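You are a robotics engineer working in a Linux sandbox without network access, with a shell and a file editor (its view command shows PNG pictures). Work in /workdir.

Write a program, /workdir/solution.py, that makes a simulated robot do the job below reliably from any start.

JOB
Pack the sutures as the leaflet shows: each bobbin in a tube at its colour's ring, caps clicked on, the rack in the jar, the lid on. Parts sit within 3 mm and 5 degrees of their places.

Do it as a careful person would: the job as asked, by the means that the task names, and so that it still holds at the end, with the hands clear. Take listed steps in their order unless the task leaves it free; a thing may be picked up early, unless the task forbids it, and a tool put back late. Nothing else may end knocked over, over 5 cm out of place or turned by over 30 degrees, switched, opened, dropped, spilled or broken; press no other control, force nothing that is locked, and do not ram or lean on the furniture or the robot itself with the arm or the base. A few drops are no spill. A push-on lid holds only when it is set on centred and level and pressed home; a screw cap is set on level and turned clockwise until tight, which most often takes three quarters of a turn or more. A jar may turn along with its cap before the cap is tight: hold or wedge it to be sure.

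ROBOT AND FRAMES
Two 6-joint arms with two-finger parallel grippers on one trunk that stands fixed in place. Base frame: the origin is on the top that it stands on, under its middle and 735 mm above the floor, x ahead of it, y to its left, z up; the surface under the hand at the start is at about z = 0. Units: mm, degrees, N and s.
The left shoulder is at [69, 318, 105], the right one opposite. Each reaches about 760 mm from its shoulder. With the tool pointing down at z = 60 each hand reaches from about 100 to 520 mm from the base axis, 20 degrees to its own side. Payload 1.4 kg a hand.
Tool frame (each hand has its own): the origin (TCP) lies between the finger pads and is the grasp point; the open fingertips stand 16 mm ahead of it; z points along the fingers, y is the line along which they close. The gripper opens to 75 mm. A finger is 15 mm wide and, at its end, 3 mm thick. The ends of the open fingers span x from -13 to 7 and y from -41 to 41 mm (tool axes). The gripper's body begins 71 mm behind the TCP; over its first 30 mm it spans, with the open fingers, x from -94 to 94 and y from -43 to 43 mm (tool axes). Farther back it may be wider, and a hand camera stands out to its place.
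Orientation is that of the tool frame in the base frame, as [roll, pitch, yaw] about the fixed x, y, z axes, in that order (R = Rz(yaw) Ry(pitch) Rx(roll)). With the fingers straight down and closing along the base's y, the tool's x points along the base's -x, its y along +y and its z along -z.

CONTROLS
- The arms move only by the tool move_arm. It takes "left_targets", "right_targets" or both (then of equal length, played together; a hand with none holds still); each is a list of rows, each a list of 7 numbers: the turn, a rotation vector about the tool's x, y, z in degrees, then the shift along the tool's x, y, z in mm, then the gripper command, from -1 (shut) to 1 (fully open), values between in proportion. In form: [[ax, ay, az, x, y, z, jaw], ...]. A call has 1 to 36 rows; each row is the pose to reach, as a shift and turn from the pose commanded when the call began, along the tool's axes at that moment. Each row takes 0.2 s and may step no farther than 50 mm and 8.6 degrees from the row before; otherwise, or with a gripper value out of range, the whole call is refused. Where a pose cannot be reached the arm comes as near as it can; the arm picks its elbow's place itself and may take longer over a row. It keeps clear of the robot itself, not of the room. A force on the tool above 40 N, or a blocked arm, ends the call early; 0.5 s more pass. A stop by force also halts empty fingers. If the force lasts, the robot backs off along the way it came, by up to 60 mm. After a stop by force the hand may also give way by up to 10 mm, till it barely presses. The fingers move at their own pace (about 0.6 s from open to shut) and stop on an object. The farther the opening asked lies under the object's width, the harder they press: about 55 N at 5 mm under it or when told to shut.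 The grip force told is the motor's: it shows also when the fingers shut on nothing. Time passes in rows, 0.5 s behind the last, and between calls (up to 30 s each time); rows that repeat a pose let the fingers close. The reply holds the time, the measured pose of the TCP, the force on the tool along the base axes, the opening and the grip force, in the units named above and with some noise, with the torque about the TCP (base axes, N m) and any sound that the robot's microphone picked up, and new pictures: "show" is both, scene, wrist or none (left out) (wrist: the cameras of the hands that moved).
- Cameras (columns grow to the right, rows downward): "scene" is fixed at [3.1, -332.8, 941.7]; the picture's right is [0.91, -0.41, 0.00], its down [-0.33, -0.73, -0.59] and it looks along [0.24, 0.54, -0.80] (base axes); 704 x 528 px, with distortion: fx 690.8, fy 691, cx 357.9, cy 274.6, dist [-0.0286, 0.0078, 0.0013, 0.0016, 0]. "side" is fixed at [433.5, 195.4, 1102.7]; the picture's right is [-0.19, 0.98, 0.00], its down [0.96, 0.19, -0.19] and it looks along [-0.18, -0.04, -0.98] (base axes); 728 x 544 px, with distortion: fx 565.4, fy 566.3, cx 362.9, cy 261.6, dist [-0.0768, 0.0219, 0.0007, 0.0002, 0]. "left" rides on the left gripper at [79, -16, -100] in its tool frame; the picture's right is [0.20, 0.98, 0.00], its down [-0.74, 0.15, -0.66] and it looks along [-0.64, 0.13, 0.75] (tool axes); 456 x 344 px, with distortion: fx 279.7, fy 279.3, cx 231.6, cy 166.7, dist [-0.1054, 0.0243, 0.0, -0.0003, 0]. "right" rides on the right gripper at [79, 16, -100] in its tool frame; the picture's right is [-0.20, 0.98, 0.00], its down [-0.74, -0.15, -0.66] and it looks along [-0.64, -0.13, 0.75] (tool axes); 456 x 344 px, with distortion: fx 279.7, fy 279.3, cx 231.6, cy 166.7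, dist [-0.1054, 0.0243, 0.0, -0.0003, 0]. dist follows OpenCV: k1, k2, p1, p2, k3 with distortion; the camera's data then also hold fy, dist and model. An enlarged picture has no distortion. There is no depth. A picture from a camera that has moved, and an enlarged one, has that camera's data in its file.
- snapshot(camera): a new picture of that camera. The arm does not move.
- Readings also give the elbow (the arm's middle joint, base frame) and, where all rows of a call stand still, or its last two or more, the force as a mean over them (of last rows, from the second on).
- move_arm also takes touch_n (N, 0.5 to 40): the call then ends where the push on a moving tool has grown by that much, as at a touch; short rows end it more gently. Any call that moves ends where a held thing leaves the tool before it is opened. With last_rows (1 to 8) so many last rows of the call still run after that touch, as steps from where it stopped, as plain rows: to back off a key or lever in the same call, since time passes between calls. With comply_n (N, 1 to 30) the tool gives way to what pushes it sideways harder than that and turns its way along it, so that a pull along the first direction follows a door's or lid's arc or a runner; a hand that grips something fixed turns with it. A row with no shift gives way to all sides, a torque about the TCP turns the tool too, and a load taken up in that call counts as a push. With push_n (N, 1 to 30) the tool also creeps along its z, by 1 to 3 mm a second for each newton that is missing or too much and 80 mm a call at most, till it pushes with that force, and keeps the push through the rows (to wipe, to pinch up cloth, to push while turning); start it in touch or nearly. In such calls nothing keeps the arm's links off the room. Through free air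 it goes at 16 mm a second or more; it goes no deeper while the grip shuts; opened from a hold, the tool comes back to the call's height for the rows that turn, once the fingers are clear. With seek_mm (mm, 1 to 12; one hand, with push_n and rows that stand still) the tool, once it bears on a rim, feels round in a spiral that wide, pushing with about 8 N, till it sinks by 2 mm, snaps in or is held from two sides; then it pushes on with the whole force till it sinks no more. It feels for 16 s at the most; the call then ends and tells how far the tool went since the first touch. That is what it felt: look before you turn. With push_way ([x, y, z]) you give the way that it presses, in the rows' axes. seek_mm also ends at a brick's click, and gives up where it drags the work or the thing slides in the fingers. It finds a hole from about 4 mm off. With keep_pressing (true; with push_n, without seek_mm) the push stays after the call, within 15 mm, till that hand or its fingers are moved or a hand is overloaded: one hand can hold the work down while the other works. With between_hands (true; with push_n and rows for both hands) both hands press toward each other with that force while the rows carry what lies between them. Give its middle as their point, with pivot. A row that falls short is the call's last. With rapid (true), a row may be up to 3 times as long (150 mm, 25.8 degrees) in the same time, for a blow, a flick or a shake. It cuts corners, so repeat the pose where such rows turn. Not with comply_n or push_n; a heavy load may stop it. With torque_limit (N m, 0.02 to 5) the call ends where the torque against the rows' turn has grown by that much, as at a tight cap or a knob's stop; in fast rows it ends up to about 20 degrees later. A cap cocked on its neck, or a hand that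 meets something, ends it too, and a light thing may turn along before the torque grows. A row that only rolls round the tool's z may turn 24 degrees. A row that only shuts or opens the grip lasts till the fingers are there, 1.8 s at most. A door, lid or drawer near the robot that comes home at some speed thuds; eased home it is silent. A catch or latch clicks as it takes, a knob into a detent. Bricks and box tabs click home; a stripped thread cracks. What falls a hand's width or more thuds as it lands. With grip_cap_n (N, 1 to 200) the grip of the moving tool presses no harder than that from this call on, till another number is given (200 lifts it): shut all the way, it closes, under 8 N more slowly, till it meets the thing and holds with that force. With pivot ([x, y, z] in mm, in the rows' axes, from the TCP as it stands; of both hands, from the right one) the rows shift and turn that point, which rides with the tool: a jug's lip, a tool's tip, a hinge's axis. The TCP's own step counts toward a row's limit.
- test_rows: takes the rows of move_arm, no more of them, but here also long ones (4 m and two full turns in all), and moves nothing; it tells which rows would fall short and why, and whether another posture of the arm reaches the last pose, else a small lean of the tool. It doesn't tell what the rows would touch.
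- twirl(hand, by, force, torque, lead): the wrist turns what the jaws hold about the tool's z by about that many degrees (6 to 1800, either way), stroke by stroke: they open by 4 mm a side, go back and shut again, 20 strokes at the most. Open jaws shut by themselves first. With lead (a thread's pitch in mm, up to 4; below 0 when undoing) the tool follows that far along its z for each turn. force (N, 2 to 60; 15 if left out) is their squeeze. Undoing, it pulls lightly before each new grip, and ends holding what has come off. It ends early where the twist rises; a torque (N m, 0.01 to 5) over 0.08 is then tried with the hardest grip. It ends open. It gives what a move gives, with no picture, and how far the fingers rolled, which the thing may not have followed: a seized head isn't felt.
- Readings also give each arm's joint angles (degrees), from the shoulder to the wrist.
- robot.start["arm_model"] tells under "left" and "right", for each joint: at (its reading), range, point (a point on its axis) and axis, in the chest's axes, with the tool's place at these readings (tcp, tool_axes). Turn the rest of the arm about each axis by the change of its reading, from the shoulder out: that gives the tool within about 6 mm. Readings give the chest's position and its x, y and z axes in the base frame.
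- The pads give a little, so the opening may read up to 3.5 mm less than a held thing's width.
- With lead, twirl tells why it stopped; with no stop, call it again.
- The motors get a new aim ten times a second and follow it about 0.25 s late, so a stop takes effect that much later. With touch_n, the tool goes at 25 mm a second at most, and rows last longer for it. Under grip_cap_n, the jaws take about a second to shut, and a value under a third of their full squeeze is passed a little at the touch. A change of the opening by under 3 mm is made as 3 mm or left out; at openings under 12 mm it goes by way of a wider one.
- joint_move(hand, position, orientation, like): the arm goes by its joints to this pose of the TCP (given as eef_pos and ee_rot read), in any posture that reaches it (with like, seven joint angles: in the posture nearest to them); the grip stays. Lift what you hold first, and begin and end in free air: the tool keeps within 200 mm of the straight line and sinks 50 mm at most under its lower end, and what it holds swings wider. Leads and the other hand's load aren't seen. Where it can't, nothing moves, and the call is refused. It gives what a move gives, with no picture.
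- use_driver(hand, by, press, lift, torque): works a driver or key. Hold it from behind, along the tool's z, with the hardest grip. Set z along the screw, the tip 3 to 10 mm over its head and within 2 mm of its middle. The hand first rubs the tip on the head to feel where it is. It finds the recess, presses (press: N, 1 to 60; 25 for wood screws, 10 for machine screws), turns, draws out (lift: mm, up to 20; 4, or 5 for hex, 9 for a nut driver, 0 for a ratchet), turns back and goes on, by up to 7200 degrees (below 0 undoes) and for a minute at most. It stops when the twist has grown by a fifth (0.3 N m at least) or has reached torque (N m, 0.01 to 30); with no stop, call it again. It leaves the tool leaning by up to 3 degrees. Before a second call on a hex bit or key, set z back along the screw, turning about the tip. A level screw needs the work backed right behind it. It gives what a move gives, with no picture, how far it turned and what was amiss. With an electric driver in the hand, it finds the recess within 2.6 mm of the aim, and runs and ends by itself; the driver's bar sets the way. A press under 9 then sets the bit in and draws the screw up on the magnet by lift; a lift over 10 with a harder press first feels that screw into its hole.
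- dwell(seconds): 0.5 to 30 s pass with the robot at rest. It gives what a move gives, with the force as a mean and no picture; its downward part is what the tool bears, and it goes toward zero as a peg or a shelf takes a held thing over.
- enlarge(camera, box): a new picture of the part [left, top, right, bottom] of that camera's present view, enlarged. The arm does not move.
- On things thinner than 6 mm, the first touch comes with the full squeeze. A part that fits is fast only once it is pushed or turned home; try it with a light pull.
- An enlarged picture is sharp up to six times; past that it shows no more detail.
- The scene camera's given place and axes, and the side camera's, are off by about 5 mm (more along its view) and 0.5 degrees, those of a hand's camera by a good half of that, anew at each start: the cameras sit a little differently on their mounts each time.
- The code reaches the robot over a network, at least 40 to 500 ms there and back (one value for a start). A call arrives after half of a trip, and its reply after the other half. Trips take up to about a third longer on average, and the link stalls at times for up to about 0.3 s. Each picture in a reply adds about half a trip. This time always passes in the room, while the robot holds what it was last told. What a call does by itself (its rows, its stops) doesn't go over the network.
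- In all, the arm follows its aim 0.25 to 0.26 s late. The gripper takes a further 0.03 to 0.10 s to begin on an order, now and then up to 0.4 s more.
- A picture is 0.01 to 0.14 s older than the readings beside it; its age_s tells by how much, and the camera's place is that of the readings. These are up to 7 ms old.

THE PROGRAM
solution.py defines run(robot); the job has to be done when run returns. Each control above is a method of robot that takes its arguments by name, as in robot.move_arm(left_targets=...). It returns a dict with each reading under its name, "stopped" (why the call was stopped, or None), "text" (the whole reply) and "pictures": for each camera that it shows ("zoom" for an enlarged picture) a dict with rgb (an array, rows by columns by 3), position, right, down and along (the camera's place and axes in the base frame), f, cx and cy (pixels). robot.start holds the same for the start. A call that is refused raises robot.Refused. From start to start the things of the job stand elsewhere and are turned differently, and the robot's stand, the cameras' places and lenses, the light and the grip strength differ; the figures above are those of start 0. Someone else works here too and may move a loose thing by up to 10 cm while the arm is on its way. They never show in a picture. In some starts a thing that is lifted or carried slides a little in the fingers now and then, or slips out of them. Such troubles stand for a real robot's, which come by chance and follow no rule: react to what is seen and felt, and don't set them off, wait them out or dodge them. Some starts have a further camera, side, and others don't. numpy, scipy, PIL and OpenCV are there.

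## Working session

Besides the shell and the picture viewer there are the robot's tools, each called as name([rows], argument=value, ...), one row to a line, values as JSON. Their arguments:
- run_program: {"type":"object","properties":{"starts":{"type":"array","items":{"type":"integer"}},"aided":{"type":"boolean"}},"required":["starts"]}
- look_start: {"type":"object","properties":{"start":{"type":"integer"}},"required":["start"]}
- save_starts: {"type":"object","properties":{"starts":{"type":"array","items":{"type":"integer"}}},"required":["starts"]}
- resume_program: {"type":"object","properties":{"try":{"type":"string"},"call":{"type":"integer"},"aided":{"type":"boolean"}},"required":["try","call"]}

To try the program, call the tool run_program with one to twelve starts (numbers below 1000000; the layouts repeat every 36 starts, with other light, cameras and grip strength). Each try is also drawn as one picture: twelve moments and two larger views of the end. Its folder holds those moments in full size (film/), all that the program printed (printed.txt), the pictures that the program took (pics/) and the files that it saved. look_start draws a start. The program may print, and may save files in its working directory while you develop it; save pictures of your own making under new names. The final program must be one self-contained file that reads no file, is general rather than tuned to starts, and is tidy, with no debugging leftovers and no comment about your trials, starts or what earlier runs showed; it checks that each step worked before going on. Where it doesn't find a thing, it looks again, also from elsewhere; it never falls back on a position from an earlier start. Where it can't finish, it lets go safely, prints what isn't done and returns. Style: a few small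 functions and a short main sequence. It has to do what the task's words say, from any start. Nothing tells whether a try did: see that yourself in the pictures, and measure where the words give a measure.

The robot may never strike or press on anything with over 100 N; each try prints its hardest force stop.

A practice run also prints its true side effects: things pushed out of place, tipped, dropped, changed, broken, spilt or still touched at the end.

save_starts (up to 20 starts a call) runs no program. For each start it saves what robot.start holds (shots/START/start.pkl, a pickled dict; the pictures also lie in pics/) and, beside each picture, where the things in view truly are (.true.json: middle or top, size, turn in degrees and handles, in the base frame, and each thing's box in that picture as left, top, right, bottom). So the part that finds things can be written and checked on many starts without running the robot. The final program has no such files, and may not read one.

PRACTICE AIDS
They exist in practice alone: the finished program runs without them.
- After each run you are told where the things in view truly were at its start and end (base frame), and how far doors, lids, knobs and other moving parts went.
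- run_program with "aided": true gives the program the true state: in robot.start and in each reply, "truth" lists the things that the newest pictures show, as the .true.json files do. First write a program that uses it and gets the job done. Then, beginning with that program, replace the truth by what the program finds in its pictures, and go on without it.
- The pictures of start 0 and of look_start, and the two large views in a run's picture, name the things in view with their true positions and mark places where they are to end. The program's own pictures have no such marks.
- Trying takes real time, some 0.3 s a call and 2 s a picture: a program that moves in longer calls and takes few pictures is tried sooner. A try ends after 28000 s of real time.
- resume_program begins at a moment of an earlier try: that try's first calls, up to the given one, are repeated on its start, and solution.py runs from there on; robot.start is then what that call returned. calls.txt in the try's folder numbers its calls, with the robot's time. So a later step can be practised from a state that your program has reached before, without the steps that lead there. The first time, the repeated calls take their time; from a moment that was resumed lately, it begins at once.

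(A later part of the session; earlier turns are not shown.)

run_program(starts=[0,3,8,9,10,14,26,27], aided=true)

```text
start 0: the program ran to its end; ended at 1159 s after 701 calls; force stops 0; side effects: none; picture: runs/015_start0/film.png
truly, at the start (base frame, mm): tube rack middle [222.0, 218.0, 59.0], turned -71.0 degrees; suture tube middle [365.0, 502.0, 41.0], turned 28.0 degrees; suture bobbin middle [253.0, 429.0, 35.0], turned 8.0 degrees; suture tube middle [383.0, 466.0, 41.0], turned 28.0 degrees; suture bobbin middle [236.0, 548.0, 35.0], turned 8.0 degrees; suture tube middle [402.0, 431.0, 41.0], turned 28.0 degrees; suture bobbin middle [265.0, 350.0, 35.0], turned 8.0 degrees; suture tube middle [420.0, 396.0, 41.0], turned 28.0 degrees; suture bobbin middle [242.0, 509.0, 35.0], turned 8.0 degrees; suture tube middle [439.0, 360.0, 41.0], turned 28.0 degrees; suture bobbin middle [259.0, 390.0, 35.0], turned 8.0 degrees; suture tube middle [457.0, 325.0, 41.0], turned 28.0 degrees; suture bobbin middle [247.0, 469.0, 35.0], turned 8.0 degrees; soaking jar middle [424.0, -144.0, 67.0], turned -14.0 degrees; steel lid middle [430.0, 81.0, 19.0], turned -9.0 degrees; tube cap middle [238.0, 70.0, 12.0], turned -2.0 degrees
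truly, at the end (base frame, mm): tube rack middle [428.0, -143.0, 64.0], turned -121.0 degrees; suture tube middle [428.0, -111.0, 45.0], turned -121.0 degrees; suture bobbin middle [400.0, -127.0, 43.0], turned -88.0 degrees; suture tube middle [400.0, -158.0, 45.0], turned -119.0 degrees; suture bobbin middle [400.0, -159.0, 43.0], turned -104.0 degrees; suture tube middle [427.0, -175.0, 45.0], turned -55.0 degrees; suture bobbin middle [428.0, -175.0, 43.0], turned -69.0 degrees; suture tube middle [455.0, -128.0, 45.0], turned -133.0 degrees; suture bobbin middle [455.0, -159.0, 43.0], turned -167.0 degrees; suture tube middle [400.0, -126.0, 45.0], turned -37.0 degrees; suture bobbin middle [455.0, -128.0, 43.0], turned -86.0 degrees; suture tube middle [455.0, -159.0, 45.0], turned 28.0 degrees; suture bobbin middle [428.0, -112.0, 43.0], turned -123.0 degrees; soaking jar middle [425.0, -144.0, 67.0], turned -14.0 degrees; steel lid middle [425.0, -145.0, 145.0], turned -37.0 degrees; tube cap middle [428.0, -111.0, 78.0], turned -41.0 degrees

start 3: the program ran to its end; ended at 1060 s after 693 calls; force stops 0; side effects: none; picture: runs/015_start3/film.png
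truly, at the start (base frame, mm): tube rack middle [277.0, 181.0, 59.0], turned -86.0 degrees; suture tube middle [465.0, 349.0, 41.0], turned -1.0 degrees; suture bobbin middle [246.0, 396.0, 35.0], turned 16.0 degrees; suture tube middle [464.0, 309.0, 41.0], turned -1.0 degrees; suture bobbin middle [212.0, 511.0, 35.0], turned 16.0 degrees; suture tube middle [463.0, 269.0, 41.0], turned -1.0 degrees; suture bobbin middle [268.0, 319.0, 35.0], turned 16.0 degrees; suture tube middle [462.0, 229.0, 41.0], turned -1.0 degrees; suture bobbin middle [223.0, 473.0, 35.0], turned 16.0 degrees; suture tube middle [461.0, 189.0, 41.0], turned -1.0 degrees; suture bobbin middle [257.0, 357.0, 35.0], turned 16.0 degrees; suture tube middle [460.0, 149.0, 41.0], turned -1.0 degrees; suture bobbin middle [235.0, 434.0, 35.0], turned 16.0 degrees; soaking jar middle [473.0, -152.0, 67.0], turned -108.0 degrees; steel lid middle [439.0, 40.0, 19.0], turned -3.0 degrees; tube cap middle [203.0, 24.0, 12.0], turned 19.0 degrees
truly, at the end (base frame, mm): tube rack middle [476.0, -149.0, 64.0], turned -137.0 degrees; suture tube middle [445.0, -156.0, 45.0], turned -23.0 degrees; suture bobbin middle [455.0, -126.0, 43.0], turned -75.0 degrees; suture tube middle [466.0, -180.0, 45.0], turned -73.0 degrees; suture bobbin middle [445.0, -156.0, 43.0], turned -118.0 degrees; suture tube middle [497.0, -173.0, 45.0], turned -12.0 degrees; suture bobbin middle [466.0, -180.0, 43.0], turned -75.0 degrees; suture tube middle [506.0, -142.0, 45.0], turned -133.0 degrees; suture bobbin middle [497.0, -172.0, 43.0], turned -147.0 degrees; suture tube middle [485.0, -120.0, 45.0], turned -110.0 degrees; suture bobbin middle [506.0, -143.0, 43.0], turned -90.0 degrees; suture tube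 middle [454.0, -126.0, 45.0], turned -44.0 degrees; suture bobbin middle [486.0, -120.0, 43.0], turned -95.0 degrees; soaking jar middle [474.0, -152.0, 67.0], turned -109.0 degrees; steel lid middle [473.0, -152.0, 145.0], turned -22.0 degrees; tube cap middle [485.0, -120.0, 78.0], turned -31.0 degrees

start 8: the program ran to its end; ended at 1040 s after 649 calls; force stops 0; side effects: none; picture: runs/015_start8/film.png
truly, at the start (base frame, mm): tube rack middle [246.0, 201.0, 59.0], turned 94.0 degrees; suture tube middle [466.0, 429.0, 41.0], turned -12.0 degrees; suture bobbin middle [225.0, 433.0, 35.0], turned -28.0 degrees; suture tube middle [458.0, 390.0, 41.0], turned -12.0 degrees; suture bobbin middle [283.0, 538.0, 35.0], turned -28.0 degrees; suture tube middle [449.0, 351.0, 41.0], turned -12.0 degrees; suture bobbin middle [187.0, 362.0, 35.0], turned -28.0 degrees; suture tube middle [441.0, 312.0, 41.0], turned -12.0 degrees; suture bobbin middle [263.0, 503.0, 35.0], turned -28.0 degrees; suture tube middle [433.0, 273.0, 41.0], turned -12.0 degrees; suture bobbin middle [206.0, 397.0, 35.0], turned -28.0 degrees; suture tube middle [425.0, 233.0, 41.0], turned -12.0 degrees; suture bobbin middle [244.0, 468.0, 35.0], turned -28.0 degrees; soaking jar middle [423.0, -141.0, 67.0], turned 87.0 degrees; steel lid middle [433.0, 115.0, 19.0], turned 2.0 degrees; tube cap middle [198.0, 78.0, 12.0], turned -30.0 degrees
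truly, at the end (base frame, mm): tube rack middle [423.0, -139.0, 64.0], turned 44.0 degrees; suture tube middle [393.0, -146.0, 45.0], turned -49.0 degrees; suture bobbin middle [445.0, -163.0, 43.0], turned 153.0 degrees; suture tube middle [431.0, -109.0, 45.0], turned -161.0 degrees; suture bobbin middle [454.0, -132.0, 43.0], turned 179.0 degrees; suture tube middle [453.0, -132.0, 45.0], turned -147.0 degrees; suture bobbin middle [432.0, -109.0, 43.0], turned 156.0 degrees; suture tube middle [414.0, -169.0, 45.0], turned -75.0 degrees; suture bobbin middle [400.0, -117.0, 43.0], turned -126.0 degrees; suture tube middle [401.0, -117.0, 45.0], turned -54.0 degrees; suture bobbin middle [393.0, -146.0, 43.0], turned -155.0 degrees; suture tube middle [445.0, -162.0, 45.0], turned -12.0 degrees; suture bobbin middle [414.0, -169.0, 43.0], turned -150.0 degrees; soaking jar middle [424.0, -141.0, 67.0], turned 87.0 degrees; steel lid middle [424.0, -142.0, 145.0], turned -28.0 degrees; tube cap middle [453.0, -132.0, 78.0], turned 0.0 degrees

start 9: the program ran to its end; ended at 1155 s after 754 calls; force stops 0; side effects: none; picture: runs/015_start9/film.png
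truly, at the start (base frame, mm): tube rack middle [206.0, 200.0, 59.0], turned 154.0 degrees; suture tube middle [358.0, 418.0, 41.0], turned 10.0 degrees; suture bobbin middle [236.0, 382.0, 35.0], turned 8.0 degrees; suture tube middle [365.0, 379.0, 41.0], turned 10.0 degrees; suture bobbin middle [220.0, 501.0, 35.0], turned 8.0 degrees; suture tube middle [372.0, 339.0, 41.0], turned 10.0 degrees; suture bobbin middle [246.0, 303.0, 35.0], turned 8.0 degrees; suture tube middle [379.0, 300.0, 41.0], turned 10.0 degrees; suture bobbin middle [225.0, 461.0, 35.0], turned 8.0 degrees; suture tube middle [385.0, 260.0, 41.0], turned 10.0 degrees; suture bobbin middle [241.0, 342.0, 35.0], turned 8.0 degrees; suture tube middle [392.0, 221.0, 41.0], turned 10.0 degrees; suture bobbin middle [230.0, 422.0, 35.0], turned 8.0 degrees; soaking jar middle [451.0, -133.0, 67.0], turned -167.0 degrees; steel lid middle [379.0, 111.0, 19.0], turned -8.0 degrees; tube cap middle [200.0, 42.0, 12.0], turned -25.0 degrees
truly, at the end (base frame, mm): tube rack middle [450.0, -132.0, 64.0], turned 109.0 degrees; suture tube middle [421.0, -142.0, 45.0], turned -149.0 degrees; suture tube middle [427.0, -111.0, 45.0], turned -54.0 degrees; suture bobbin middle [457.0, -100.0, 43.0], turned -83.0 degrees; suture tube middle [457.0, -101.0, 45.0], turned -135.0 degrees; suture bobbin middle [427.0, -111.0, 43.0], turned -18.0 degrees; suture tube middle [480.0, -122.0, 45.0], turned -124.0 degrees; suture bobbin middle [421.0, -143.0, 43.0], turned -100.0 degrees; suture tube middle [474.0, -153.0, 45.0], turned -16.0 degrees; suture tube middle [444.0, -163.0, 45.0], turned -12.0 degrees; suture bobbin middle [474.0, -154.0, 43.0], turned -173.0 degrees; soaking jar middle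 [450.0, -132.0, 67.0], turned -167.0 degrees; steel lid middle [451.0, -133.0, 145.0], turned -36.0 degrees; tube cap middle [480.0, -122.0, 78.0], turned 4.0 degrees; tube cap middle [427.0, -111.0, 78.0], turned -135.0 degrees; tube cap middle [444.0, -163.0, 78.0], turned -95.0 degrees

start 10: the program ran to its end; ended at 1200 s after 698 calls; force stops 0; side effects: none; picture: runs/015_start10/film.png
truly, at the start (base frame, mm): tube rack middle [291.0, 210.0, 59.0], turned -107.0 degrees; suture tube middle [469.0, 439.0, 41.0], turned -20.0 degrees; suture bobbin middle [174.0, 357.0, 35.0], turned 7.0 degrees; suture tube middle [455.0, 402.0, 41.0], turned -20.0 degrees; suture bobbin middle [160.0, 476.0, 35.0], turned 7.0 degrees; suture tube middle [442.0, 364.0, 41.0], turned -20.0 degrees; suture bobbin middle [184.0, 278.0, 35.0], turned 7.0 degrees; suture tube middle [429.0, 326.0, 41.0], turned -20.0 degrees; suture bobbin middle [165.0, 437.0, 35.0], turned 7.0 degrees; suture tube middle [415.0, 289.0, 41.0], turned -20.0 degrees; suture bobbin middle [179.0, 318.0, 35.0], turned 7.0 degrees; suture tube middle [402.0, 251.0, 41.0], turned -20.0 degrees; suture bobbin middle [170.0, 397.0, 35.0], turned 7.0 degrees; soaking jar middle [435.0, -129.0, 67.0], turned 97.0 degrees; steel lid middle [436.0, 22.0, 19.0], turned -85.0 degrees; tube cap middle [240.0, 34.0, 12.0], turned 6.0 degrees
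truly, at the end (base frame, mm): tube rack middle [439.0, -126.0, 64.0], turned -146.0 degrees; suture tube middle [421.0, -99.0, 45.0], turned -130.0 degrees; suture bobbin middle [422.0, -100.0, 43.0], turned -122.0 degrees; suture tube middle [408.0, -128.0, 45.0], turned -39.0 degrees; suture bobbin middle [408.0, -129.0, 43.0], turned -145.0 degrees; suture tube middle [453.0, -98.0, 45.0], turned -103.0 degrees; suture bobbin middle [425.0, -154.0, 43.0], turned -87.0 degrees; suture tube middle [425.0, -154.0, 45.0], turned -109.0 degrees; suture bobbin middle [457.0, -152.0, 43.0], turned -97.0 degrees; suture tube middle [456.0, -152.0, 45.0], turned -20.0 degrees; suture bobbin middle [471.0, -124.0, 43.0], turned -104.0 degrees; suture tube middle [470.0, -124.0, 45.0], turned 32.0 degrees; suture bobbin middle [453.0, -97.0, 43.0], turned -119.0 degrees; soaking jar middle [436.0, -128.0, 67.0], turned 97.0 degrees; steel lid middle [436.0, -127.0, 145.0], turned -105.0 degrees; tube cap middle [470.0, -124.0, 78.0], turned 26.0 degrees

start 14: the program ran to its end; ended at 1427 s after 826 calls; force stops 0; side effects: none; picture: runs/015_start14/film.png
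truly, at the start (base frame, mm): tube rack middle [375.0, -89.0, 59.0], turned -1.0 degrees; suture tube middle [295.0, 150.0, 41.0], turned 49.0 degrees; suture bobbin middle [176.0, -133.0, 35.0], turned 16.0 degrees; suture tube middle [325.0, 124.0, 41.0], turned 49.0 degrees; suture bobbin middle [142.0, -18.0, 35.0], turned 16.0 degrees; suture tube middle [355.0, 97.0, 41.0], turned 49.0 degrees; suture bobbin middle [198.0, -210.0, 35.0], turned 16.0 degrees; suture tube middle [386.0, 71.0, 41.0], turned 49.0 degrees; suture bobbin middle [153.0, -57.0, 35.0], turned 16.0 degrees; suture tube middle [416.0, 45.0, 41.0], turned 49.0 degrees; suture bobbin middle [187.0, -172.0, 35.0], turned 16.0 degrees; suture tube middle [446.0, 18.0, 41.0], turned 49.0 degrees; suture bobbin middle [165.0, -95.0, 35.0], turned 16.0 degrees; soaking jar middle [718.0, -307.0, 67.0], turned -98.0 degrees; steel lid middle [552.0, -169.0, 19.0], turned 46.0 degrees; tube cap middle [441.0, -299.0, 12.0], turned 48.0 degrees
truly, at the end (base frame, mm): tube rack middle [304.0, -24.0, 64.0], turned -98.0 degrees; suture tube middle [316.0, -53.0, 45.0], turned 73.0 degrees; suture bobbin middle [274.0, -20.0, 43.0], turned 6.0 degrees; suture tube middle [292.0, 5.0, 45.0], turned -88.0 degrees; suture bobbin middle [286.0, -49.0, 43.0], turned 12.0 degrees; suture tube middle [273.0, -19.0, 45.0], turned -39.0 degrees; suture bobbin middle [316.0, -52.0, 43.0], turned 118.0 degrees; suture tube middle [335.0, -28.0, 45.0], turned -140.0 degrees; suture bobbin middle [335.0, -28.0, 43.0], turned 25.0 degrees; suture tube middle [285.0, -49.0, 45.0], turned 26.0 degrees; suture bobbin middle [324.0, 0.0, 43.0], turned 20.0 degrees; suture tube middle [323.0, 1.0, 45.0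], turned -85.0 degrees; suture bobbin middle [293.0, 5.0, 43.0], turned -42.0 degrees; soaking jar middle [303.0, -26.0, 67.0], turned -101.0 degrees; steel lid middle [302.0, -27.0, 145.0], turned 76.0 degrees; tube cap middle [335.0, -28.0, 78.0], turned 82.0 degrees

start 26: the program ran to its end; ended at 1016 s after 684 calls; force stops 0; side effects: none; picture: runs/015_start26/film.png
truly, at the start (base frame, mm): tube rack middle [320.0, -229.0, 59.0], turned -31.0 degrees; suture tube middle [267.0, 112.0, 41.0], turned 46.0 degrees; suture bobbin middle [160.0, -148.0, 35.0], turned 76.0 degrees; suture tube middle [295.0, 85.0, 41.0], turned 46.0 degrees; suture bobbin middle [44.0, -119.0, 35.0], turned 76.0 degrees; suture tube middle [324.0, 57.0, 41.0], turned 46.0 degrees; suture bobbin middle [238.0, -168.0, 35.0], turned 76.0 degrees; suture tube middle [353.0, 29.0, 41.0], turned 46.0 degrees; suture bobbin middle [83.0, -128.0, 35.0], turned 76.0 degrees; suture tube middle [382.0, 2.0, 41.0], turned 46.0 degrees; suture bobbin middle [199.0, -158.0, 35.0], turned 76.0 degrees; suture tube middle [411.0, -26.0, 41.0], turned 46.0 degrees; suture bobbin middle [121.0, -138.0, 35.0], turned 76.0 degrees; soaking jar middle [726.0, -405.0, 67.0], turned -140.0 degrees; steel lid middle [574.0, -264.0, 19.0], turned -158.0 degrees; tube cap middle [382.0, -381.0, 12.0], turned 24.0 degrees
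truly, at the end (base frame, mm): tube rack middle [484.0, -128.0, 64.0], turned -37.0 degrees; suture tube middle [453.0, -124.0, 45.0], turned 5.0 degrees; suture bobbin middle [464.0, -153.0, 43.0], turned 93.0 degrees; suture tube middle [464.0, -153.0, 45.0], turned 24.0 degrees; suture bobbin middle [496.0, -156.0, 43.0], turned 40.0 degrees; suture tube middle [472.0, -99.0, 45.0], turned -49.0 degrees; suture bobbin middle [516.0, -131.0, 43.0], turned 131.0 degrees; suture tube middle [516.0, -132.0, 45.0], turned -37.0 degrees; suture bobbin middle [503.0, -103.0, 43.0], turned -7.0 degrees; suture tube middle [503.0, -103.0, 45.0], turned 23.0 degrees; suture bobbin middle [473.0, -99.0, 43.0], turned 74.0 degrees; suture tube middle [496.0, -157.0, 45.0], turned 85.0 degrees; suture bobbin middle [453.0, -123.0, 43.0], turned 30.0 degrees; soaking jar middle [482.0, -128.0, 67.0], turned -143.0 degrees; steel lid middle [482.0, -128.0, 145.0], turned -141.0 degrees; tube cap middle [496.0, -157.0, 78.0], turned 11.0 degrees

start 27: the program ran to its end; ended at 1151 s after 882 calls; force stops 0; side effects: none; picture: runs/015_start27/film.png
truly, at the start (base frame, mm): tube rack middle [360.0, -103.0, 59.0], turned -63.0 degrees; suture tube middle [280.0, 119.0, 41.0], turned 53.0 degrees; suture bobbin middle [221.0, -105.0, 35.0], turned 45.0 degrees; suture tube middle [312.0, 95.0, 41.0], turned 53.0 degrees; suture bobbin middle [136.0, -20.0, 35.0], turned 45.0 degrees; suture tube middle [344.0, 71.0, 41.0], turned 53.0 degrees; suture bobbin middle [277.0, -161.0, 35.0], turned 45.0 degrees; suture tube middle [377.0, 47.0, 41.0], turned 53.0 degrees; suture bobbin middle [164.0, -48.0, 35.0], turned 45.0 degrees; suture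 tube middle [409.0, 23.0, 41.0], turned 53.0 degrees; suture bobbin middle [249.0, -133.0, 35.0], turned 45.0 degrees; suture tube middle [441.0, 0.0, 41.0], turned 53.0 degrees; suture bobbin middle [193.0, -76.0, 35.0], turned 45.0 degrees; soaking jar middle [637.0, -258.0, 67.0], turned 163.0 degrees; steel lid middle [535.0, -143.0, 19.0], turned 53.0 degrees; tube cap middle [360.0, -325.0, 12.0], turned 33.0 degrees
truly, at the end (base frame, mm): tube rack middle [217.0, -255.0, 64.0], turned -52.0 degrees; suture tube middle [246.0, -266.0, 45.0], turned 115.0 degrees; suture bobbin middle [192.0, -274.0, 43.0], turned 48.0 degrees; suture tube middle [213.0, -223.0, 45.0], turned -44.0 degrees; suture bobbin middle [221.0, -286.0, 43.0], turned 58.0 degrees; suture tube middle [242.0, -236.0, 45.0], turned 4.0 degrees; suture bobbin middle [246.0, -266.0, 43.0], turned 110.0 degrees; suture tube middle [188.0, -243.0, 45.0], turned 6.0 degrees; suture bobbin middle [243.0, -235.0, 43.0], turned -18.0 degrees; suture tube middle [192.0, -274.0, 45.0], turned 63.0 degrees; suture bobbin middle [213.0, -224.0, 43.0], turned 17.0 degrees; suture tube middle [222.0, -286.0, 45.0], turned 43.0 degrees; suture bobbin middle [188.0, -243.0, 43.0], turned 51.0 degrees; soaking jar middle [216.0, -256.0, 67.0], turned 160.0 degrees; steel lid middle [216.0, -256.0, 145.0], turned 55.0 degrees; tube cap middle [213.0, -223.0, 78.0], turned 174.0 degrees
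```

```bash
cd /workdir; for s in 0 3 8 9 10 14 26 27; do echo "== $s"; cat runs/015_start$s/printed.txt; grep -E "RECOVER|SEATED|TRUTH MOVED|COLOUR COSTS|TROUBLE" runs/015_start$s/log.txt | cut -c1-200; done
```

```text
== 0
[153  450.0] COLOUR COSTS [[0.2199999988079071, 1.9600000381469727], [0.3700000047683716, 1.2200000286102295], [0.11999999731779099, 2.140000104904175], [0.15000000596046448, 1.3700000047683716], [0.2
[497  880.8] RECOVER the cap is not where it was
[630 1047.1] TRUTH MOVED tube rack [222.0, 218.0, 59.0] -> [219.0, 215.0, 89.0] yaw -71.0 -71.0 tilt 1
[632 1052.2] TRUTH MOVED tube rack [219.0, 215.0, 89.0] -> [201.0, -155.0, 217.0] yaw -71.0 -82.0 tilt 1
[634 1055.8] TRUTH MOVED tube rack [201.0, -155.0, 217.0] -> [422.0, -142.0, 226.0] yaw -82.0 -121.0 tilt 1
[636 1057.6] TRUTH MOVED tube rack [422.0, -142.0, 226.0] -> [423.0, -143.0, 195.0] yaw -121.0 -121.0 tilt 1
[644 1064.7] TRUTH MOVED tube rack [423.0, -143.0, 195.0] -> [427.0, -144.0, 186.0] yaw -121.0 -122.0 tilt 0
[645 1071.3] TRUTH MOVED tube rack [427.0, -144.0, 186.0] -> [427.0, -143.0, 72.0] yaw -122.0 -122.0 tilt 0
[647 1073.5] TRUTH MOVED tube rack [427.0, -143.0, 72.0] -> [427.0, -143.0, 68.0] yaw -122.0 -121.0 tilt 1
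[651 1076.4] TRUTH MOVED tube rack [427.0, -143.0, 68.0] -> [427.0, -143.0, 64.0] yaw -121.0 -121.0 tilt 0
[655 1079.5] SEATED full rack [ -1.    -0.1    0.6   -0.59   0.93 -31.08]
[665 1093.0] TRUTH MOVED steel lid [430.0, 81.0, 19.0] -> [427.0, 79.0, 51.0] yaw -9.0 -9.0 tilt 1
[667 1094.7] TRUTH MOVED steel lid [427.0, 79.0, 51.0] -> [428.0, 82.0, 19.0] yaw -9.0 -8.0 tilt 0
[667 1094.7] RECOVER stopped in row 4 (right hand): the held thing left the tool; the commanded pose is now the measured one
[685 1133.2] TRUTH MOVED steel lid [428.0, 82.0, 19.0] -> [427.0, 81.0, 52.0] yaw -8.0 -8.0 tilt 0
[687 1138.2] TRUTH MOVED steel lid [427.0, 81.0, 52.0] -> [277.0, -233.0, 213.0] yaw -8.0 -77.0 tilt 0
[689 1141.4] TRUTH MOVED steel lid [277.0, -233.0, 213.0] -> [426.0, -146.0, 182.0] yaw -77.0 -38.0 tilt 0
[691 1143.1] TRUTH MOVED steel lid [426.0, -146.0, 182.0] -> [427.0, -145.0, 156.0] yaw -38.0 -37.0 tilt 0
[695 1147.4] TRUTH MOVED steel lid [427.0, -145.0, 156.0] -> [425.0, -145.0, 149.0] yaw -37.0 -37.0 tilt 0
[697 1149.8] TRUTH MOVED steel lid [425.0, -145.0, 149.0] -> [425.0, -145.0, 145.0] yaw -37.0 -37.0 tilt 0
[699 1151.5] SEATED lid [ -0.17   0.54   0.41   0.26  -0.17 -29.65]
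== 3
[136  397.7] COLOUR COSTS [[0.18000000715255737, 2.009999990463257], [0.36000001430511475, 1.2400000095367432], [0.20000000298023224, 2.0399999618530273], [0.3199999928474426, 1.309999942779541], [0.2
[642  989.1] TRUTH MOVED tube rack [277.0, 181.0, 59.0] -> [275.0, 179.0, 89.0] yaw -86.0 -87.0 tilt 1
[644  994.2] TRUTH MOVED tube rack [275.0, 179.0, 89.0] -> [249.0, -137.0, 216.0] yaw -87.0 -108.0 tilt 1
[646  997.7] TRUTH MOVED tube rack [249.0, -137.0, 216.0] -> [476.0, -146.0, 226.0] yaw -108.0 -137.0 tilt 1
[648  999.4] TRUTH MOVED tube rack [476.0, -146.0, 226.0] -> [473.0, -151.0, 197.0] yaw -137.0 -137.0 tilt 1
[652 1003.5] TRUTH MOVED tube rack [473.0, -151.0, 197.0] -> [475.0, -150.0, 186.0] yaw -137.0 -137.0 tilt 1
[653 1010.1] TRUTH MOVED tube rack [475.0, -150.0, 186.0] -> [476.0, -150.0, 72.0] yaw -137.0 -137.0 tilt 0
[655 1012.3] TRUTH MOVED tube rack [476.0, -150.0, 72.0] -> [475.0, -150.0, 68.0] yaw -137.0 -137.0 tilt 0
[658 1014.5] TRUTH MOVED tube rack [475.0, -150.0, 68.0] -> [476.0, -150.0, 64.0] yaw -137.0 -137.0 tilt 0
[662 1017.4] SEATED full rack [ -1.84   1.14   0.82  -0.77   0.7  -47.69]
[677 1034.7] TRUTH MOVED steel lid [439.0, 40.0, 19.0] -> [438.0, 39.0, 48.0] yaw -3.0 -3.0 tilt 1
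[679 1039.6] TRUTH MOVED steel lid [438.0, 39.0, 48.0] -> [325.0, -272.0, 224.0] yaw -3.0 -52.0 tilt 1
[681 1042.9] TRUTH MOVED steel lid [325.0, -272.0, 224.0] -> [475.0, -155.0, 186.0] yaw -52.0 -23.0 tilt 1
[683 1044.5] TRUTH MOVED steel lid [475.0, -155.0, 186.0] -> [471.0, -150.0, 152.0] yaw -23.0 -22.0 tilt 0
[684 1045.6] TRUTH MOVED steel lid [471.0, -150.0, 152.0] -> [472.0, -150.0, 157.0] yaw -22.0 -22.0 tilt 0
[687 1048.7] TRUTH MOVED steel lid [472.0, -150.0, 157.0] -> [473.0, -151.0, 148.0] yaw -22.0 -22.0 tilt 0
[689 1050.8] TRUTH MOVED steel lid [473.0, -151.0, 148.0] -> [473.0, -152.0, 145.0] yaw -22.0 -22.0 tilt 0
[691 1052.4] SEATED lid [  0.66   0.27  -0.16   0.17  -0.09 -19.99]
== 8
[136  389.2] COLOUR COSTS [[0.4399999976158142, 2.119999885559082], [0.14000000059604645, 1.2100000381469727], [0.23999999463558197, 2.0199999809265137], [0.3700000047683716, 1.3700000047683716], [0.3
[517  867.0] RECOVER the cap is not where it was
[597  967.9] TRUTH MOVED tube rack [246.0, 201.0, 59.0] -> [244.0, 201.0, 90.0] yaw 94.0 93.0 tilt 1
[599  973.0] TRUTH MOVED tube rack [244.0, 201.0, 90.0] -> [226.0, -144.0, 216.0] yaw 93.0 83.0 tilt 0
[601  976.4] TRUTH MOVED tube rack [226.0, -144.0, 216.0] -> [426.0, -137.0, 221.0] yaw 83.0 44.0 tilt 1
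[603  978.1] TRUTH MOVED tube rack [426.0, -137.0, 221.0] -> [424.0, -136.0, 196.0] yaw 44.0 43.0 tilt 1
[606  981.3] TRUTH MOVED tube rack [424.0, -136.0, 196.0] -> [424.0, -139.0, 187.0] yaw 43.0 43.0 tilt 0
[607  988.0] TRUTH MOVED tube rack [424.0, -139.0, 187.0] -> [425.0, -138.0, 72.0] yaw 43.0 43.0 tilt 0
[612  992.1] TRUTH MOVED tube rack [425.0, -138.0, 72.0] -> [424.0, -139.0, 69.0] yaw 43.0 43.0 tilt 0
[617  996.0] TRUTH MOVED tube rack [424.0, -139.0, 69.0] -> [423.0, -139.0, 64.0] yaw 43.0 44.0 tilt 0
[621  998.7] SEATED full rack [ -1.46   1.99   1.21   0.11   0.03 -46.2 ]
[633 1014.1] TRUTH MOVED steel lid [433.0, 115.0, 19.0] -> [431.0, 115.0, 51.0] yaw 2.0 2.0 tilt 0
[635 1019.2] TRUTH MOVED steel lid [431.0, 115.0, 51.0] -> [271.0, -231.0, 208.0] yaw 2.0 -68.0 tilt 0
[637 1022.3] TRUTH MOVED steel lid [271.0, -231.0, 208.0] -> [423.0, -141.0, 182.0] yaw -68.0 -28.0 tilt 0
[639 1024.0] TRUTH MOVED steel lid [423.0, -141.0, 182.0] -> [423.0, -142.0, 155.0] yaw -28.0 -28.0 tilt 0
[643 1028.3] TRUTH MOVED steel lid [423.0, -142.0, 155.0] -> [424.0, -142.0, 146.0] yaw -28.0 -28.0 tilt 0
[647 1032.1] SEATED lid [  0.68   0.91   0.77   0.27  -0.23 -29.95]
== 9
[138  387.0] COLOUR COSTS [[0.4399999976158142, 1.659999966621399], [0.2800000011920929, 1.2100000381469727], [0.3499999940395355, 2.1600000858306885], [0.05999999865889549, 1.4700000286102295], [0.23
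[298  573.4] TRUTH MOVED tube rack [206.0, 200.0, 59.0] -> [207.0, 212.0, 59.0] yaw 154.0 155.0 tilt 0
[308  580.3] TRUTH MOVED tube rack [207.0, 212.0, 59.0] -> [208.0, 215.0, 59.0] yaw 155.0 157.0 tilt 0
[311  582.6] TRUTH MOVED tube rack [208.0, 215.0, 59.0] -> [210.0, 222.0, 59.0] yaw 157.0 158.0 tilt 0
[313  584.5] TRUTH MOVED tube rack [210.0, 222.0, 59.0] -> [209.0, 217.0, 59.0] yaw 158.0 154.0 tilt 0
[317  587.2] TRUTH MOVED tube rack [209.0, 217.0, 59.0] -> [208.0, 220.0, 59.0] yaw 154.0 156.0 tilt 0
[336  601.7] TRUTH MOVED tube rack [208.0, 220.0, 59.0] -> [209.0, 223.0, 59.0] yaw 156.0 157.0 tilt 0
[337  603.6] TRUTH MOVED tube rack [209.0, 223.0, 59.0] -> [214.0, 239.0, 59.0] yaw 157.0 161.0 tilt 0
[665  983.2] TRUTH MOVED tube rack [214.0, 239.0, 59.0] -> [214.0, 235.0, 89.0] yaw 161.0 159.0 tilt 1
[667  988.6] TRUTH MOVED tube rack [214.0, 235.0, 89.0] -> [231.0, -154.0, 219.0] yaw 159.0 149.0 tilt 1
[669  991.9] TRUTH MOVED tube rack [231.0, -154.0, 219.0] -> [448.0, -128.0, 227.0] yaw 149.0 109.0 tilt 0
[671  994.0] TRUTH MOVED tube rack [448.0, -128.0, 227.0] -> [447.0, -129.0, 200.0] yaw 109.0 109.0 tilt 1
[675  998.4] TRUTH MOVED tube rack [447.0, -129.0, 200.0] -> [449.0, -131.0, 190.0] yaw 109.0 108.0 tilt 0
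[676 1005.2] TRUTH MOVED tube rack [449.0, -131.0, 190.0] -> [452.0, -130.0, 76.0] yaw 108.0 108.0 tilt 0
[677 1006.2] TRUTH MOVED tube rack [452.0, -130.0, 76.0] -> [449.0, -131.0, 70.0] yaw 108.0 108.0 tilt 0
[683 1009.9] TRUTH MOVED tube rack [449.0, -131.0, 70.0] -> [450.0, -132.0, 64.0] yaw 108.0 109.0 tilt 0
[687 1012.5] SEATED full rack [ -2.33  -0.21   0.44  -0.35   0.61 -41.69]
[691 1019.7] RECOVER the lid is not where it was
[701 1050.3] RECOVER the lid is not where it was
[711 1080.8] RECOVER the lid is not where it was
[729 1118.8] TRUTH MOVED steel lid [379.0, 111.0, 19.0] -> [380.0, 110.0, 52.0] yaw -8.0 -8.0 tilt 0
[731 1124.0] TRUTH MOVED steel lid [380.0, 110.0, 52.0] -> [343.0, -281.0, 233.0] yaw -8.0 -58.0 tilt 1
[733 1127.1] TRUTH MOVED steel lid [343.0, -281.0, 233.0] -> [456.0, -131.0, 175.0] yaw -58.0 -37.0 tilt 1
[735 1128.6] TRUTH MOVED steel lid [456.0, -131.0, 175.0] -> [453.0, -129.0, 154.0] yaw -37.0 -37.0 tilt 0
[739 1132.5] TRUTH MOVED steel lid [453.0, -129.0, 154.0] -> [455.0, -128.0, 150.0] yaw -37.0 -36.0 tilt 4
[740 1135.3] TRUTH MOVED steel lid [455.0, -128.0, 150.0] -> [324.0, -227.0, 215.0] yaw -36.0 -76.0 tilt 3
[742 1138.3] TRUTH MOVED steel lid [324.0, -227.0, 215.0] -> [455.0, -132.0, 183.0] yaw -76.0 -36.0 tilt 4
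[744 1139.9] TRUTH MOVED steel lid [455.0, -132.0, 183.0] -> [453.0, -133.0, 159.0] yaw -36.0 -36.0 tilt 0
[745 1140.9] TRUTH MOVED steel lid [453.0, -133.0, 159.0] -> [451.0, -134.0, 154.0] yaw -36.0 -36.0 tilt 1
[748 1143.8] TRUTH MOVED steel lid [451.0, -134.0, 154.0] -> [451.0, -134.0, 147.0] yaw -36.0 -36.0 tilt 0
[752 1147.7] SEATED lid [ -0.51   0.21   0.28   0.11   0.36 -30.07]
== 10
[138  428.7] COLOUR COSTS [[0.2199999988079071, 1.909999966621399], [0.44999998807907104, 1.2200000286102295], [0.4099999964237213, 2.059999942779541], [0.2800000011920929, 1.590000033378601], [0.3899
[635 1107.5] TRUTH MOVED tube rack [291.0, 210.0, 59.0] -> [287.0, 204.0, 89.0] yaw -107.0 -106.0 tilt 1
[637 1113.3] TRUTH MOVED tube rack [287.0, 204.0, 89.0] -> [216.0, -149.0, 217.0] yaw -106.0 -107.0 tilt 1
[639 1117.2] TRUTH MOVED tube rack [216.0, -149.0, 217.0] -> [433.0, -124.0, 223.0] yaw -107.0 -146.0 tilt 1
[641 1119.2] TRUTH MOVED tube rack [433.0, -124.0, 223.0] -> [436.0, -125.0, 194.0] yaw -146.0 -147.0 tilt 1
[647 1125.7] TRUTH MOVED tube rack [436.0, -125.0, 194.0] -> [436.0, -127.0, 187.0] yaw -147.0 -147.0 tilt 0
[648 1132.8] TRUTH MOVED tube rack [436.0, -127.0, 187.0] -> [438.0, -126.0, 71.0] yaw -147.0 -147.0 tilt 0
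[650 1135.2] TRUTH MOVED tube rack [438.0, -126.0, 71.0] -> [438.0, -126.0, 67.0] yaw -147.0 -147.0 tilt 0
[663 1148.2] TRUTH MOVED tube rack [438.0, -126.0, 67.0] -> [439.0, -126.0, 64.0] yaw -147.0 -146.0 tilt 0
[666 1150.0] SEATED full rack [-0.09  1.27  0.56 -0.03  0.73  3.62]
[678 1167.6] TRUTH MOVED steel lid [436.0, 22.0, 19.0] -> [435.0, 21.0, 50.0] yaw -85.0 -85.0 tilt 1
[680 1172.7] TRUTH MOVED steel lid [435.0, 21.0, 50.0] -> [291.0, -222.0, 207.0] yaw -85.0 -145.0 tilt 0
[682 1176.2] TRUTH MOVED steel lid [291.0, -222.0, 207.0] -> [437.0, -130.0, 179.0] yaw -145.0 -105.0 tilt 0
[684 1178.0] TRUTH MOVED steel lid [437.0, -130.0, 179.0] -> [436.0, -127.0, 157.0] yaw -105.0 -105.0 tilt 1
[692 1186.8] TRUTH MOVED steel lid [436.0, -127.0, 157.0] -> [435.0, -127.0, 151.0] yaw -105.0 -105.0 tilt 0
[693 1188.2] TRUTH MOVED steel lid [435.0, -127.0, 151.0] -> [436.0, -127.0, 145.0] yaw -105.0 -105.0 tilt 0
[696 1191.5] SEATED lid [ -0.24  -0.5   -0.47   0.13   0.13 -19.96]
== 14
[135  459.0] COLOUR COSTS [[0.6499999761581421, 2.2100000381469727], [0.9100000262260437, 0.9599999785423279], [0.3700000047683716, 1.8700000047683716], [0.14000000059604645, 1.6299999952316284], [0.3
[278  655.2] TRUTH MOVED tube rack [375.0, -89.0, 59.0] -> [372.0, -87.0, 59.0] yaw -1.0 -1.0 tilt 0
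[291  674.8] TRUTH MOVED tube rack [372.0, -87.0, 59.0] -> [372.0, -88.0, 91.0] yaw -1.0 -1.0 tilt 0
[293  683.1] TRUTH MOVED tube rack [372.0, -88.0, 91.0] -> [370.0, -124.0, 109.0] yaw -1.0 -121.0 tilt 1
[295  685.3] TRUTH MOVED tube rack [370.0, -124.0, 109.0] -> [370.0, -123.0, 85.0] yaw -121.0 -121.0 tilt 1
[301  692.3] TRUTH MOVED tube rack [370.0, -123.0, 85.0] -> [372.0, -123.0, 77.0] yaw -121.0 -122.0 tilt 0
[302  694.3] TRUTH MOVED tube rack [372.0, -123.0, 77.0] -> [374.0, -122.0, 59.0] yaw -122.0 -122.0 tilt 0
[571 1058.4] TRUTH MOVED tube rack [374.0, -122.0, 59.0] -> [380.0, -120.0, 59.0] yaw -122.0 -122.0 tilt 0
[573 1061.3] TRUTH MOVED tube rack [380.0, -120.0, 59.0] -> [376.0, -121.0, 59.0] yaw -122.0 -122.0 tilt 0
[711 1257.9] RECOVER the fingers do not get to the jar
[730 1283.0] TRUTH MOVED soaking jar [718.0, -307.0, 67.0] -> [715.0, -309.0, 67.0] yaw -98.0 -102.0 tilt 0
[731 1285.1] TRUTH MOVED soaking jar [715.0, -309.0, 67.0] -> [707.0, -308.0, 94.0] yaw -102.0 -102.0 tilt 2
[733 1292.3] TRUTH MOVED soaking jar [707.0, -308.0, 94.0] -> [303.0, -31.0, 104.0] yaw -102.0 -101.0 tilt 1
[735 1294.0] TRUTH MOVED soaking jar [303.0, -31.0, 104.0] -> [301.0, -31.0, 94.0] yaw -101.0 -101.0 tilt 1
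[738 1297.0] TRUTH MOVED soaking jar [301.0, -31.0, 94.0] -> [302.0, -27.0, 93.0] yaw -101.0 -102.0 tilt 1
[744 1304.0] TRUTH MOVED soaking jar [302.0, -27.0, 93.0] -> [300.0, -28.0, 84.0] yaw -102.0 -101.0 tilt 0
[745 1306.1] TRUTH MOVED soaking jar [300.0, -28.0, 84.0] -> [302.0, -27.0, 68.0] yaw -101.0 -101.0 tilt 1
[760 1328.0] TRUTH MOVED tube rack [376.0, -121.0, 59.0] -> [372.0, -125.0, 89.0] yaw -122.0 -122.0 tilt 1
[762 1333.5] TRUTH MOVED tube rack [372.0, -125.0, 89.0] -> [143.0, -26.0, 224.0] yaw -122.0 -82.0 tilt 1
[764 1337.2] TRUTH MOVED tube rack [143.0, -26.0, 224.0] -> [301.0, -31.0, 222.0] yaw -82.0 -103.0 tilt 0
[766 1339.3] TRUTH MOVED tube rack [301.0, -31.0, 222.0] -> [301.0, -30.0, 198.0] yaw -103.0 -103.0 tilt 0
[767 1340.6] TRUTH MOVED tube rack [301.0, -30.0, 198.0] -> [300.0, -26.0, 198.0] yaw -103.0 -102.0 tilt 0
[774 1349.3] TRUTH MOVED tube rack [300.0, -26.0, 198.0] -> [301.0, -25.0, 189.0] yaw -102.0 -102.0 tilt 0
[775 1356.4] TRUTH MOVED tube rack [301.0, -25.0, 189.0] -> [303.0, -23.0, 68.0] yaw -102.0 -98.0 tilt 0
[776 1357.7] TRUTH MOVED tube rack [303.0, -23.0, 68.0] -> [301.0, -25.0, 64.0] yaw -98.0 -98.0 tilt 0
[779 1360.4] TRUTH MOVED tube rack [301.0, -25.0, 64.0] -> [304.0, -26.0, 68.0] yaw -98.0 -98.0 tilt 2
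[784 1366.1] TRUTH MOVED tube rack [304.0, -26.0, 68.0] -> [304.0, -25.0, 65.0] yaw -98.0 -98.0 tilt 1
[788 1369.2] SEATED full rack [ -0.04   1.07  -0.24  -0.95   0.5  -67.78]
[806 1394.4] TRUTH MOVED steel lid [552.0, -169.0, 19.0] -> [551.0, -169.0, 50.0] yaw 46.0 46.0 tilt 0
[808 1399.6] TRUTH MOVED steel lid [551.0, -169.0, 50.0] -> [246.0, -166.0, 207.0] yaw 46.0 36.0 tilt 0
[810 1403.2] TRUTH MOVED steel lid [246.0, -166.0, 207.0] -> [301.0, -27.0, 181.0] yaw 36.0 76.0 tilt 1
[812 1405.5] TRUTH MOVED steel lid [301.0, -27.0, 181.0] -> [301.0, -26.0, 155.0] yaw 76.0 76.0 tilt 1
[820 1414.2] TRUTH MOVED steel lid [301.0, -26.0, 155.0] -> [302.0, -27.0, 148.0] yaw 76.0 76.0 tilt 0
[824 1418.7] SEATED lid [-1.75  0.69 -0.62  0.    0.22 29.91]
== 26
[ 10   20.2] TRUTH MOVED tube rack [320.0, -229.0, 59.0] -> [377.0, -198.0, 59.0] yaw -31.0 -34.0 tilt 0
[118  359.7] COLOUR COSTS [[0.3799999952316284, 2.2200000286102295], [0.25, 1.0499999523162842], [0.14000000059604645, 1.9600000381469727], [0.38999998569488525, 1.340000033378601], [0.289999991655349
[471  753.3] TRUTH MOVED tube rack [377.0, -198.0, 59.0] -> [381.0, -198.0, 59.0] yaw -34.0 -34.0 tilt 0
[473  755.5] TRUTH MOVED tube rack [381.0, -198.0, 59.0] -> [376.0, -200.0, 59.0] yaw -34.0 -37.0 tilt 0
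[598  907.5] TRUTH MOVED soaking jar [726.0, -405.0, 67.0] -> [723.0, -406.0, 67.0] yaw -140.0 -143.0 tilt 0
[599  909.4] TRUTH MOVED soaking jar [723.0, -406.0, 67.0] -> [717.0, -404.0, 94.0] yaw -143.0 -143.0 tilt 2
[601  915.3] TRUTH MOVED soaking jar [717.0, -404.0, 94.0] -> [479.0, -127.0, 110.0] yaw -143.0 -142.0 tilt 1
[603  917.0] TRUTH MOVED soaking jar [479.0, -127.0, 110.0] -> [480.0, -128.0, 91.0] yaw -142.0 -142.0 tilt 1
[610  923.3] TRUTH MOVED soaking jar [480.0, -128.0, 91.0] -> [480.0, -129.0, 82.0] yaw -142.0 -143.0 tilt 1
[611  925.1] TRUTH MOVED soaking jar [480.0, -129.0, 82.0] -> [481.0, -128.0, 67.0] yaw -143.0 -143.0 tilt 0
[626  941.9] TRUTH MOVED tube rack [376.0, -200.0, 59.0] -> [372.0, -201.0, 89.0] yaw -37.0 -36.0 tilt 1
[628  946.1] TRUTH MOVED tube rack [372.0, -201.0, 89.0] -> [260.0, -149.0, 217.0] yaw -36.0 3.0 tilt 1
[630  949.6] TRUTH MOVED tube rack [260.0, -149.0, 217.0] -> [480.0, -123.0, 221.0] yaw 3.0 -36.0 tilt 0
[632  951.6] TRUTH MOVED tube rack [480.0, -123.0, 221.0] -> [482.0, -124.0, 196.0] yaw -36.0 -36.0 tilt 1
[640  959.0] TRUTH MOVED tube rack [482.0, -124.0, 196.0] -> [483.0, -127.0, 187.0] yaw -36.0 -37.0 tilt 1
[641  965.8] TRUTH MOVED tube rack [483.0, -127.0, 187.0] -> [484.0, -126.0, 71.0] yaw -37.0 -37.0 tilt 1
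[642  966.8] TRUTH MOVED tube rack [484.0, -126.0, 71.0] -> [483.0, -126.0, 67.0] yaw -37.0 -37.0 tilt 1
[651  973.8] TRUTH MOVED tube rack [483.0, -126.0, 67.0] -> [484.0, -128.0, 64.0] yaw -37.0 -37.0 tilt 0
[655  976.9] SEATED full rack [ 0.42 -0.77  0.13  0.11  0.79 51.61]
[666  990.3] TRUTH MOVED steel lid [574.0, -264.0, 19.0] -> [573.0, -264.0, 50.0] yaw -158.0 -161.0 tilt 2
[668  994.6] TRUTH MOVED steel lid [573.0, -264.0, 50.0] -> [337.0, -249.0, 224.0] yaw -161.0 -171.0 tilt 0
[670  997.8] TRUTH MOVED steel lid [337.0, -249.0, 224.0] -> [484.0, -128.0, 181.0] yaw -171.0 -141.0 tilt 1
[672  999.4] TRUTH MOVED steel lid [484.0, -128.0, 181.0] -> [483.0, -127.0, 156.0] yaw -141.0 -141.0 tilt 0
[678 1004.7] TRUTH MOVED steel lid [483.0, -127.0, 156.0] -> [482.0, -128.0, 148.0] yaw -141.0 -141.0 tilt 1
[682 1008.8] SEATED lid [-0.24 -1.13  0.32  0.02  0.28 20.38]
== 27
[114  340.9] COLOUR COSTS [[0.07999999821186066, 2.059999942779541], [0.49000000953674316, 1.1799999475479126], [0.11999999731779099, 1.6699999570846558], [0.05999999865889549, 1.4900000095367432], [0
[220  452.9] TRUTH MOVED tube rack [360.0, -103.0, 59.0] -> [357.0, -105.0, 59.0] yaw -63.0 -64.0 tilt 0
[661  888.2] TRUTH MOVED soaking jar [637.0, -258.0, 67.0] -> [643.0, -257.0, 67.0] yaw 163.0 170.0 tilt 0
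[662  890.0] TRUTH MOVED soaking jar [643.0, -257.0, 67.0] -> [637.0, -256.0, 95.0] yaw 170.0 170.0 tilt 1
[664  895.5] TRUTH MOVED soaking jar [637.0, -256.0, 95.0] -> [222.0, -255.0, 109.0] yaw 170.0 160.0 tilt 1
[666  897.1] TRUTH MOVED soaking jar [222.0, -255.0, 109.0] -> [217.0, -256.0, 93.0] yaw 160.0 160.0 tilt 0
[672  901.2] TRUTH MOVED soaking jar [217.0, -256.0, 93.0] -> [218.0, -255.0, 84.0] yaw 160.0 160.0 tilt 0
[673  903.0] TRUTH MOVED soaking jar [218.0, -255.0, 84.0] -> [217.0, -256.0, 67.0] yaw 160.0 160.0 tilt 0
[691  920.4] TRUTH MOVED tube rack [357.0, -105.0, 59.0] -> [355.0, -108.0, 89.0] yaw -64.0 -63.0 tilt 1
[693  924.7] TRUTH MOVED tube rack [355.0, -108.0, 89.0] -> [215.0, -254.0, 217.0] yaw -63.0 -82.0 tilt 1
[695  926.5] TRUTH MOVED tube rack [215.0, -254.0, 217.0] -> [216.0, -258.0, 196.0] yaw -82.0 -83.0 tilt 1
[701  931.9] TRUTH MOVED tube rack [216.0, -258.0, 196.0] -> [217.0, -256.0, 187.0] yaw -83.0 -83.0 tilt 0
[702  938.7] TRUTH MOVED tube rack [217.0, -256.0, 187.0] -> [220.0, -256.0, 72.0] yaw -83.0 -83.0 tilt 0
[703  939.6] TRUTH MOVED tube rack [220.0, -256.0, 72.0] -> [217.0, -256.0, 67.0] yaw -83.0 -83.0 tilt 0
[707  942.3] TRUTH MOVED tube rack [217.0, -256.0, 67.0] -> [219.0, -258.0, 69.0] yaw -83.0 -83.0 tilt 0
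[710  944.0] TRUTH MOVED tube rack [219.0, -258.0, 69.0] -> [216.0, -255.0, 69.0] yaw -83.0 -83.0 tilt 0
[713  945.8] TRUTH MOVED tube rack [216.0, -255.0, 69.0] -> [216.0, -255.0, 64.0] yaw -83.0 -83.0 tilt 0
[717  948.7] SEATED full rack [-3.71 -0.23  0.67 -0.38  0.57 17.69]
[717  948.7] RECOVER the full rack does not sit right
[736  972.5] TRUTH MOVED tube rack [216.0, -255.0, 64.0] -> [214.0, -255.0, 94.0] yaw -83.0 -83.0 tilt 1
[738  975.8] TRUTH MOVED tube rack [214.0, -255.0, 94.0] -> [213.0, -257.0, 219.0] yaw -83.0 -73.0 tilt 1
[740  977.7] TRUTH MOVED tube rack [213.0, -257.0, 219.0] -> [216.0, -257.0, 195.0] yaw -73.0 -72.0 tilt 0
[746  983.2] TRUTH MOVED tube rack [216.0, -257.0, 195.0] -> [216.0, -256.0, 187.0] yaw -72.0 -73.0 tilt 0
[747  990.0] TRUTH MOVED tube rack [216.0, -256.0, 187.0] -> [219.0, -255.0, 70.0] yaw -73.0 -73.0 tilt 0
[748  990.9] TRUTH MOVED tube rack [219.0, -255.0, 70.0] -> [218.0, -255.0, 67.0] yaw -73.0 -73.0 tilt 0
[760  998.2] TRUTH MOVED tube rack [218.0, -255.0, 67.0] -> [216.0, -255.0, 64.0] yaw -73.0 -73.0 tilt 0
[764 1000.8] SEATED full rack [-3.26  0.07  0.98  0.09  0.63 27.28]
[764 1000.8] RECOVER the full rack does not sit right
[782 1024.1] TRUTH MOVED tube rack [216.0, -255.0, 64.0] -> [214.0, -255.0, 95.0] yaw -73.0 -73.0 tilt 1
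[784 1027.5] TRUTH MOVED tube rack [214.0, -255.0, 95.0] -> [211.0, -257.0, 220.0] yaw -73.0 -63.0 tilt 1
[786 1029.4] TRUTH MOVED tube rack [211.0, -257.0, 220.0] -> [216.0, -256.0, 195.0] yaw -63.0 -63.0 tilt 1
[788 1031.7] TRUTH MOVED tube rack [216.0, -256.0, 195.0] -> [217.0, -256.0, 187.0] yaw -63.0 -63.0 tilt 1
[789 1038.5] TRUTH MOVED tube rack [217.0, -256.0, 187.0] -> [218.0, -256.0, 70.0] yaw -63.0 -63.0 tilt 1
[790 1039.5] TRUTH MOVED tube rack [218.0, -256.0, 70.0] -> [218.0, -256.0, 66.0] yaw -63.0 -63.0 tilt 1
[795 1043.1] TRUTH MOVED tube rack [218.0, -256.0, 66.0] -> [218.0, -256.0, 70.0] yaw -63.0 -63.0 tilt 1
[801 1045.8] TRUTH MOVED tube rack [218.0, -256.0, 70.0] -> [215.0, -254.0, 65.0] yaw -63.0 -63.0 tilt 0
[805 1048.7] SEATED full rack [-3.43  0.77  0.89 -0.03  0.6  37.59]
[805 1048.7] RECOVER the full rack does not sit right
[823 1071.6] TRUTH MOVED tube rack [215.0, -254.0, 65.0] -> [214.0, -256.0, 95.0] yaw -63.0 -63.0 tilt 1
[825 1075.0] TRUTH MOVED tube rack [214.0, -256.0, 95.0] -> [212.0, -257.0, 219.0] yaw -63.0 -53.0 tilt 1
[827 1076.9] TRUTH MOVED tube rack [212.0, -257.0, 219.0] -> [217.0, -255.0, 196.0] yaw -53.0 -53.0 tilt 0
[830 1080.2] TRUTH MOVED tube rack [217.0, -255.0, 196.0] -> [215.0, -256.0, 187.0] yaw -53.0 -52.0 tilt 0
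[831 1087.0] TRUTH MOVED tube rack [215.0, -256.0, 187.0] -> [218.0, -256.0, 72.0] yaw -52.0 -52.0 tilt 0
[832 1088.0] TRUTH MOVED tube rack [218.0, -256.0, 72.0] -> [218.0, -256.0, 68.0] yaw -52.0 -52.0 tilt 0
[836 1090.8] TRUTH MOVED tube rack [218.0, -256.0, 68.0] -> [217.0, -255.0, 64.0] yaw -52.0 -52.0 tilt 0
[840 1093.7] SEATED full rack [-1.3   0.29  0.66 -0.01  0.82 47.75]
[843 1101.3] TRUTH MOVED steel lid [535.0, -143.0, 19.0] -> [502.0, -185.0, 19.0] yaw 53.0 55.0 tilt 0
[844 1101.3] RECOVER the lid is not where it was
[862 1126.4] TRUTH MOVED steel lid [502.0, -185.0, 19.0] -> [501.0, -185.0, 48.0] yaw 55.0 54.0 tilt 1
[864 1131.1] TRUTH MOVED steel lid [501.0, -185.0, 48.0] -> [201.0, -148.0, 193.0] yaw 54.0 45.0 tilt 0
[866 1133.6] TRUTH MOVED steel lid [201.0, -148.0, 193.0] -> [214.0, -256.0, 179.0] yaw 45.0 54.0 tilt 0
[868 1134.9] TRUTH MOVED steel lid [214.0, -256.0, 179.0] -> [214.0, -256.0, 156.0] yaw 54.0 54.0 tilt 0
[876 1141.0] TRUTH MOVED steel lid [214.0, -256.0, 156.0] -> [216.0, -256.0, 148.0] yaw 54.0 55.0 tilt 0
[877 1142.0] TRUTH MOVED steel lid [216.0, -256.0, 148.0] -> [215.0, -256.0, 145.0] yaw 55.0 55.0 tilt 0
[880 1144.5] SEATED lid [-2.03 -0.54 -0.14  0.07  0.44 10.32]
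```

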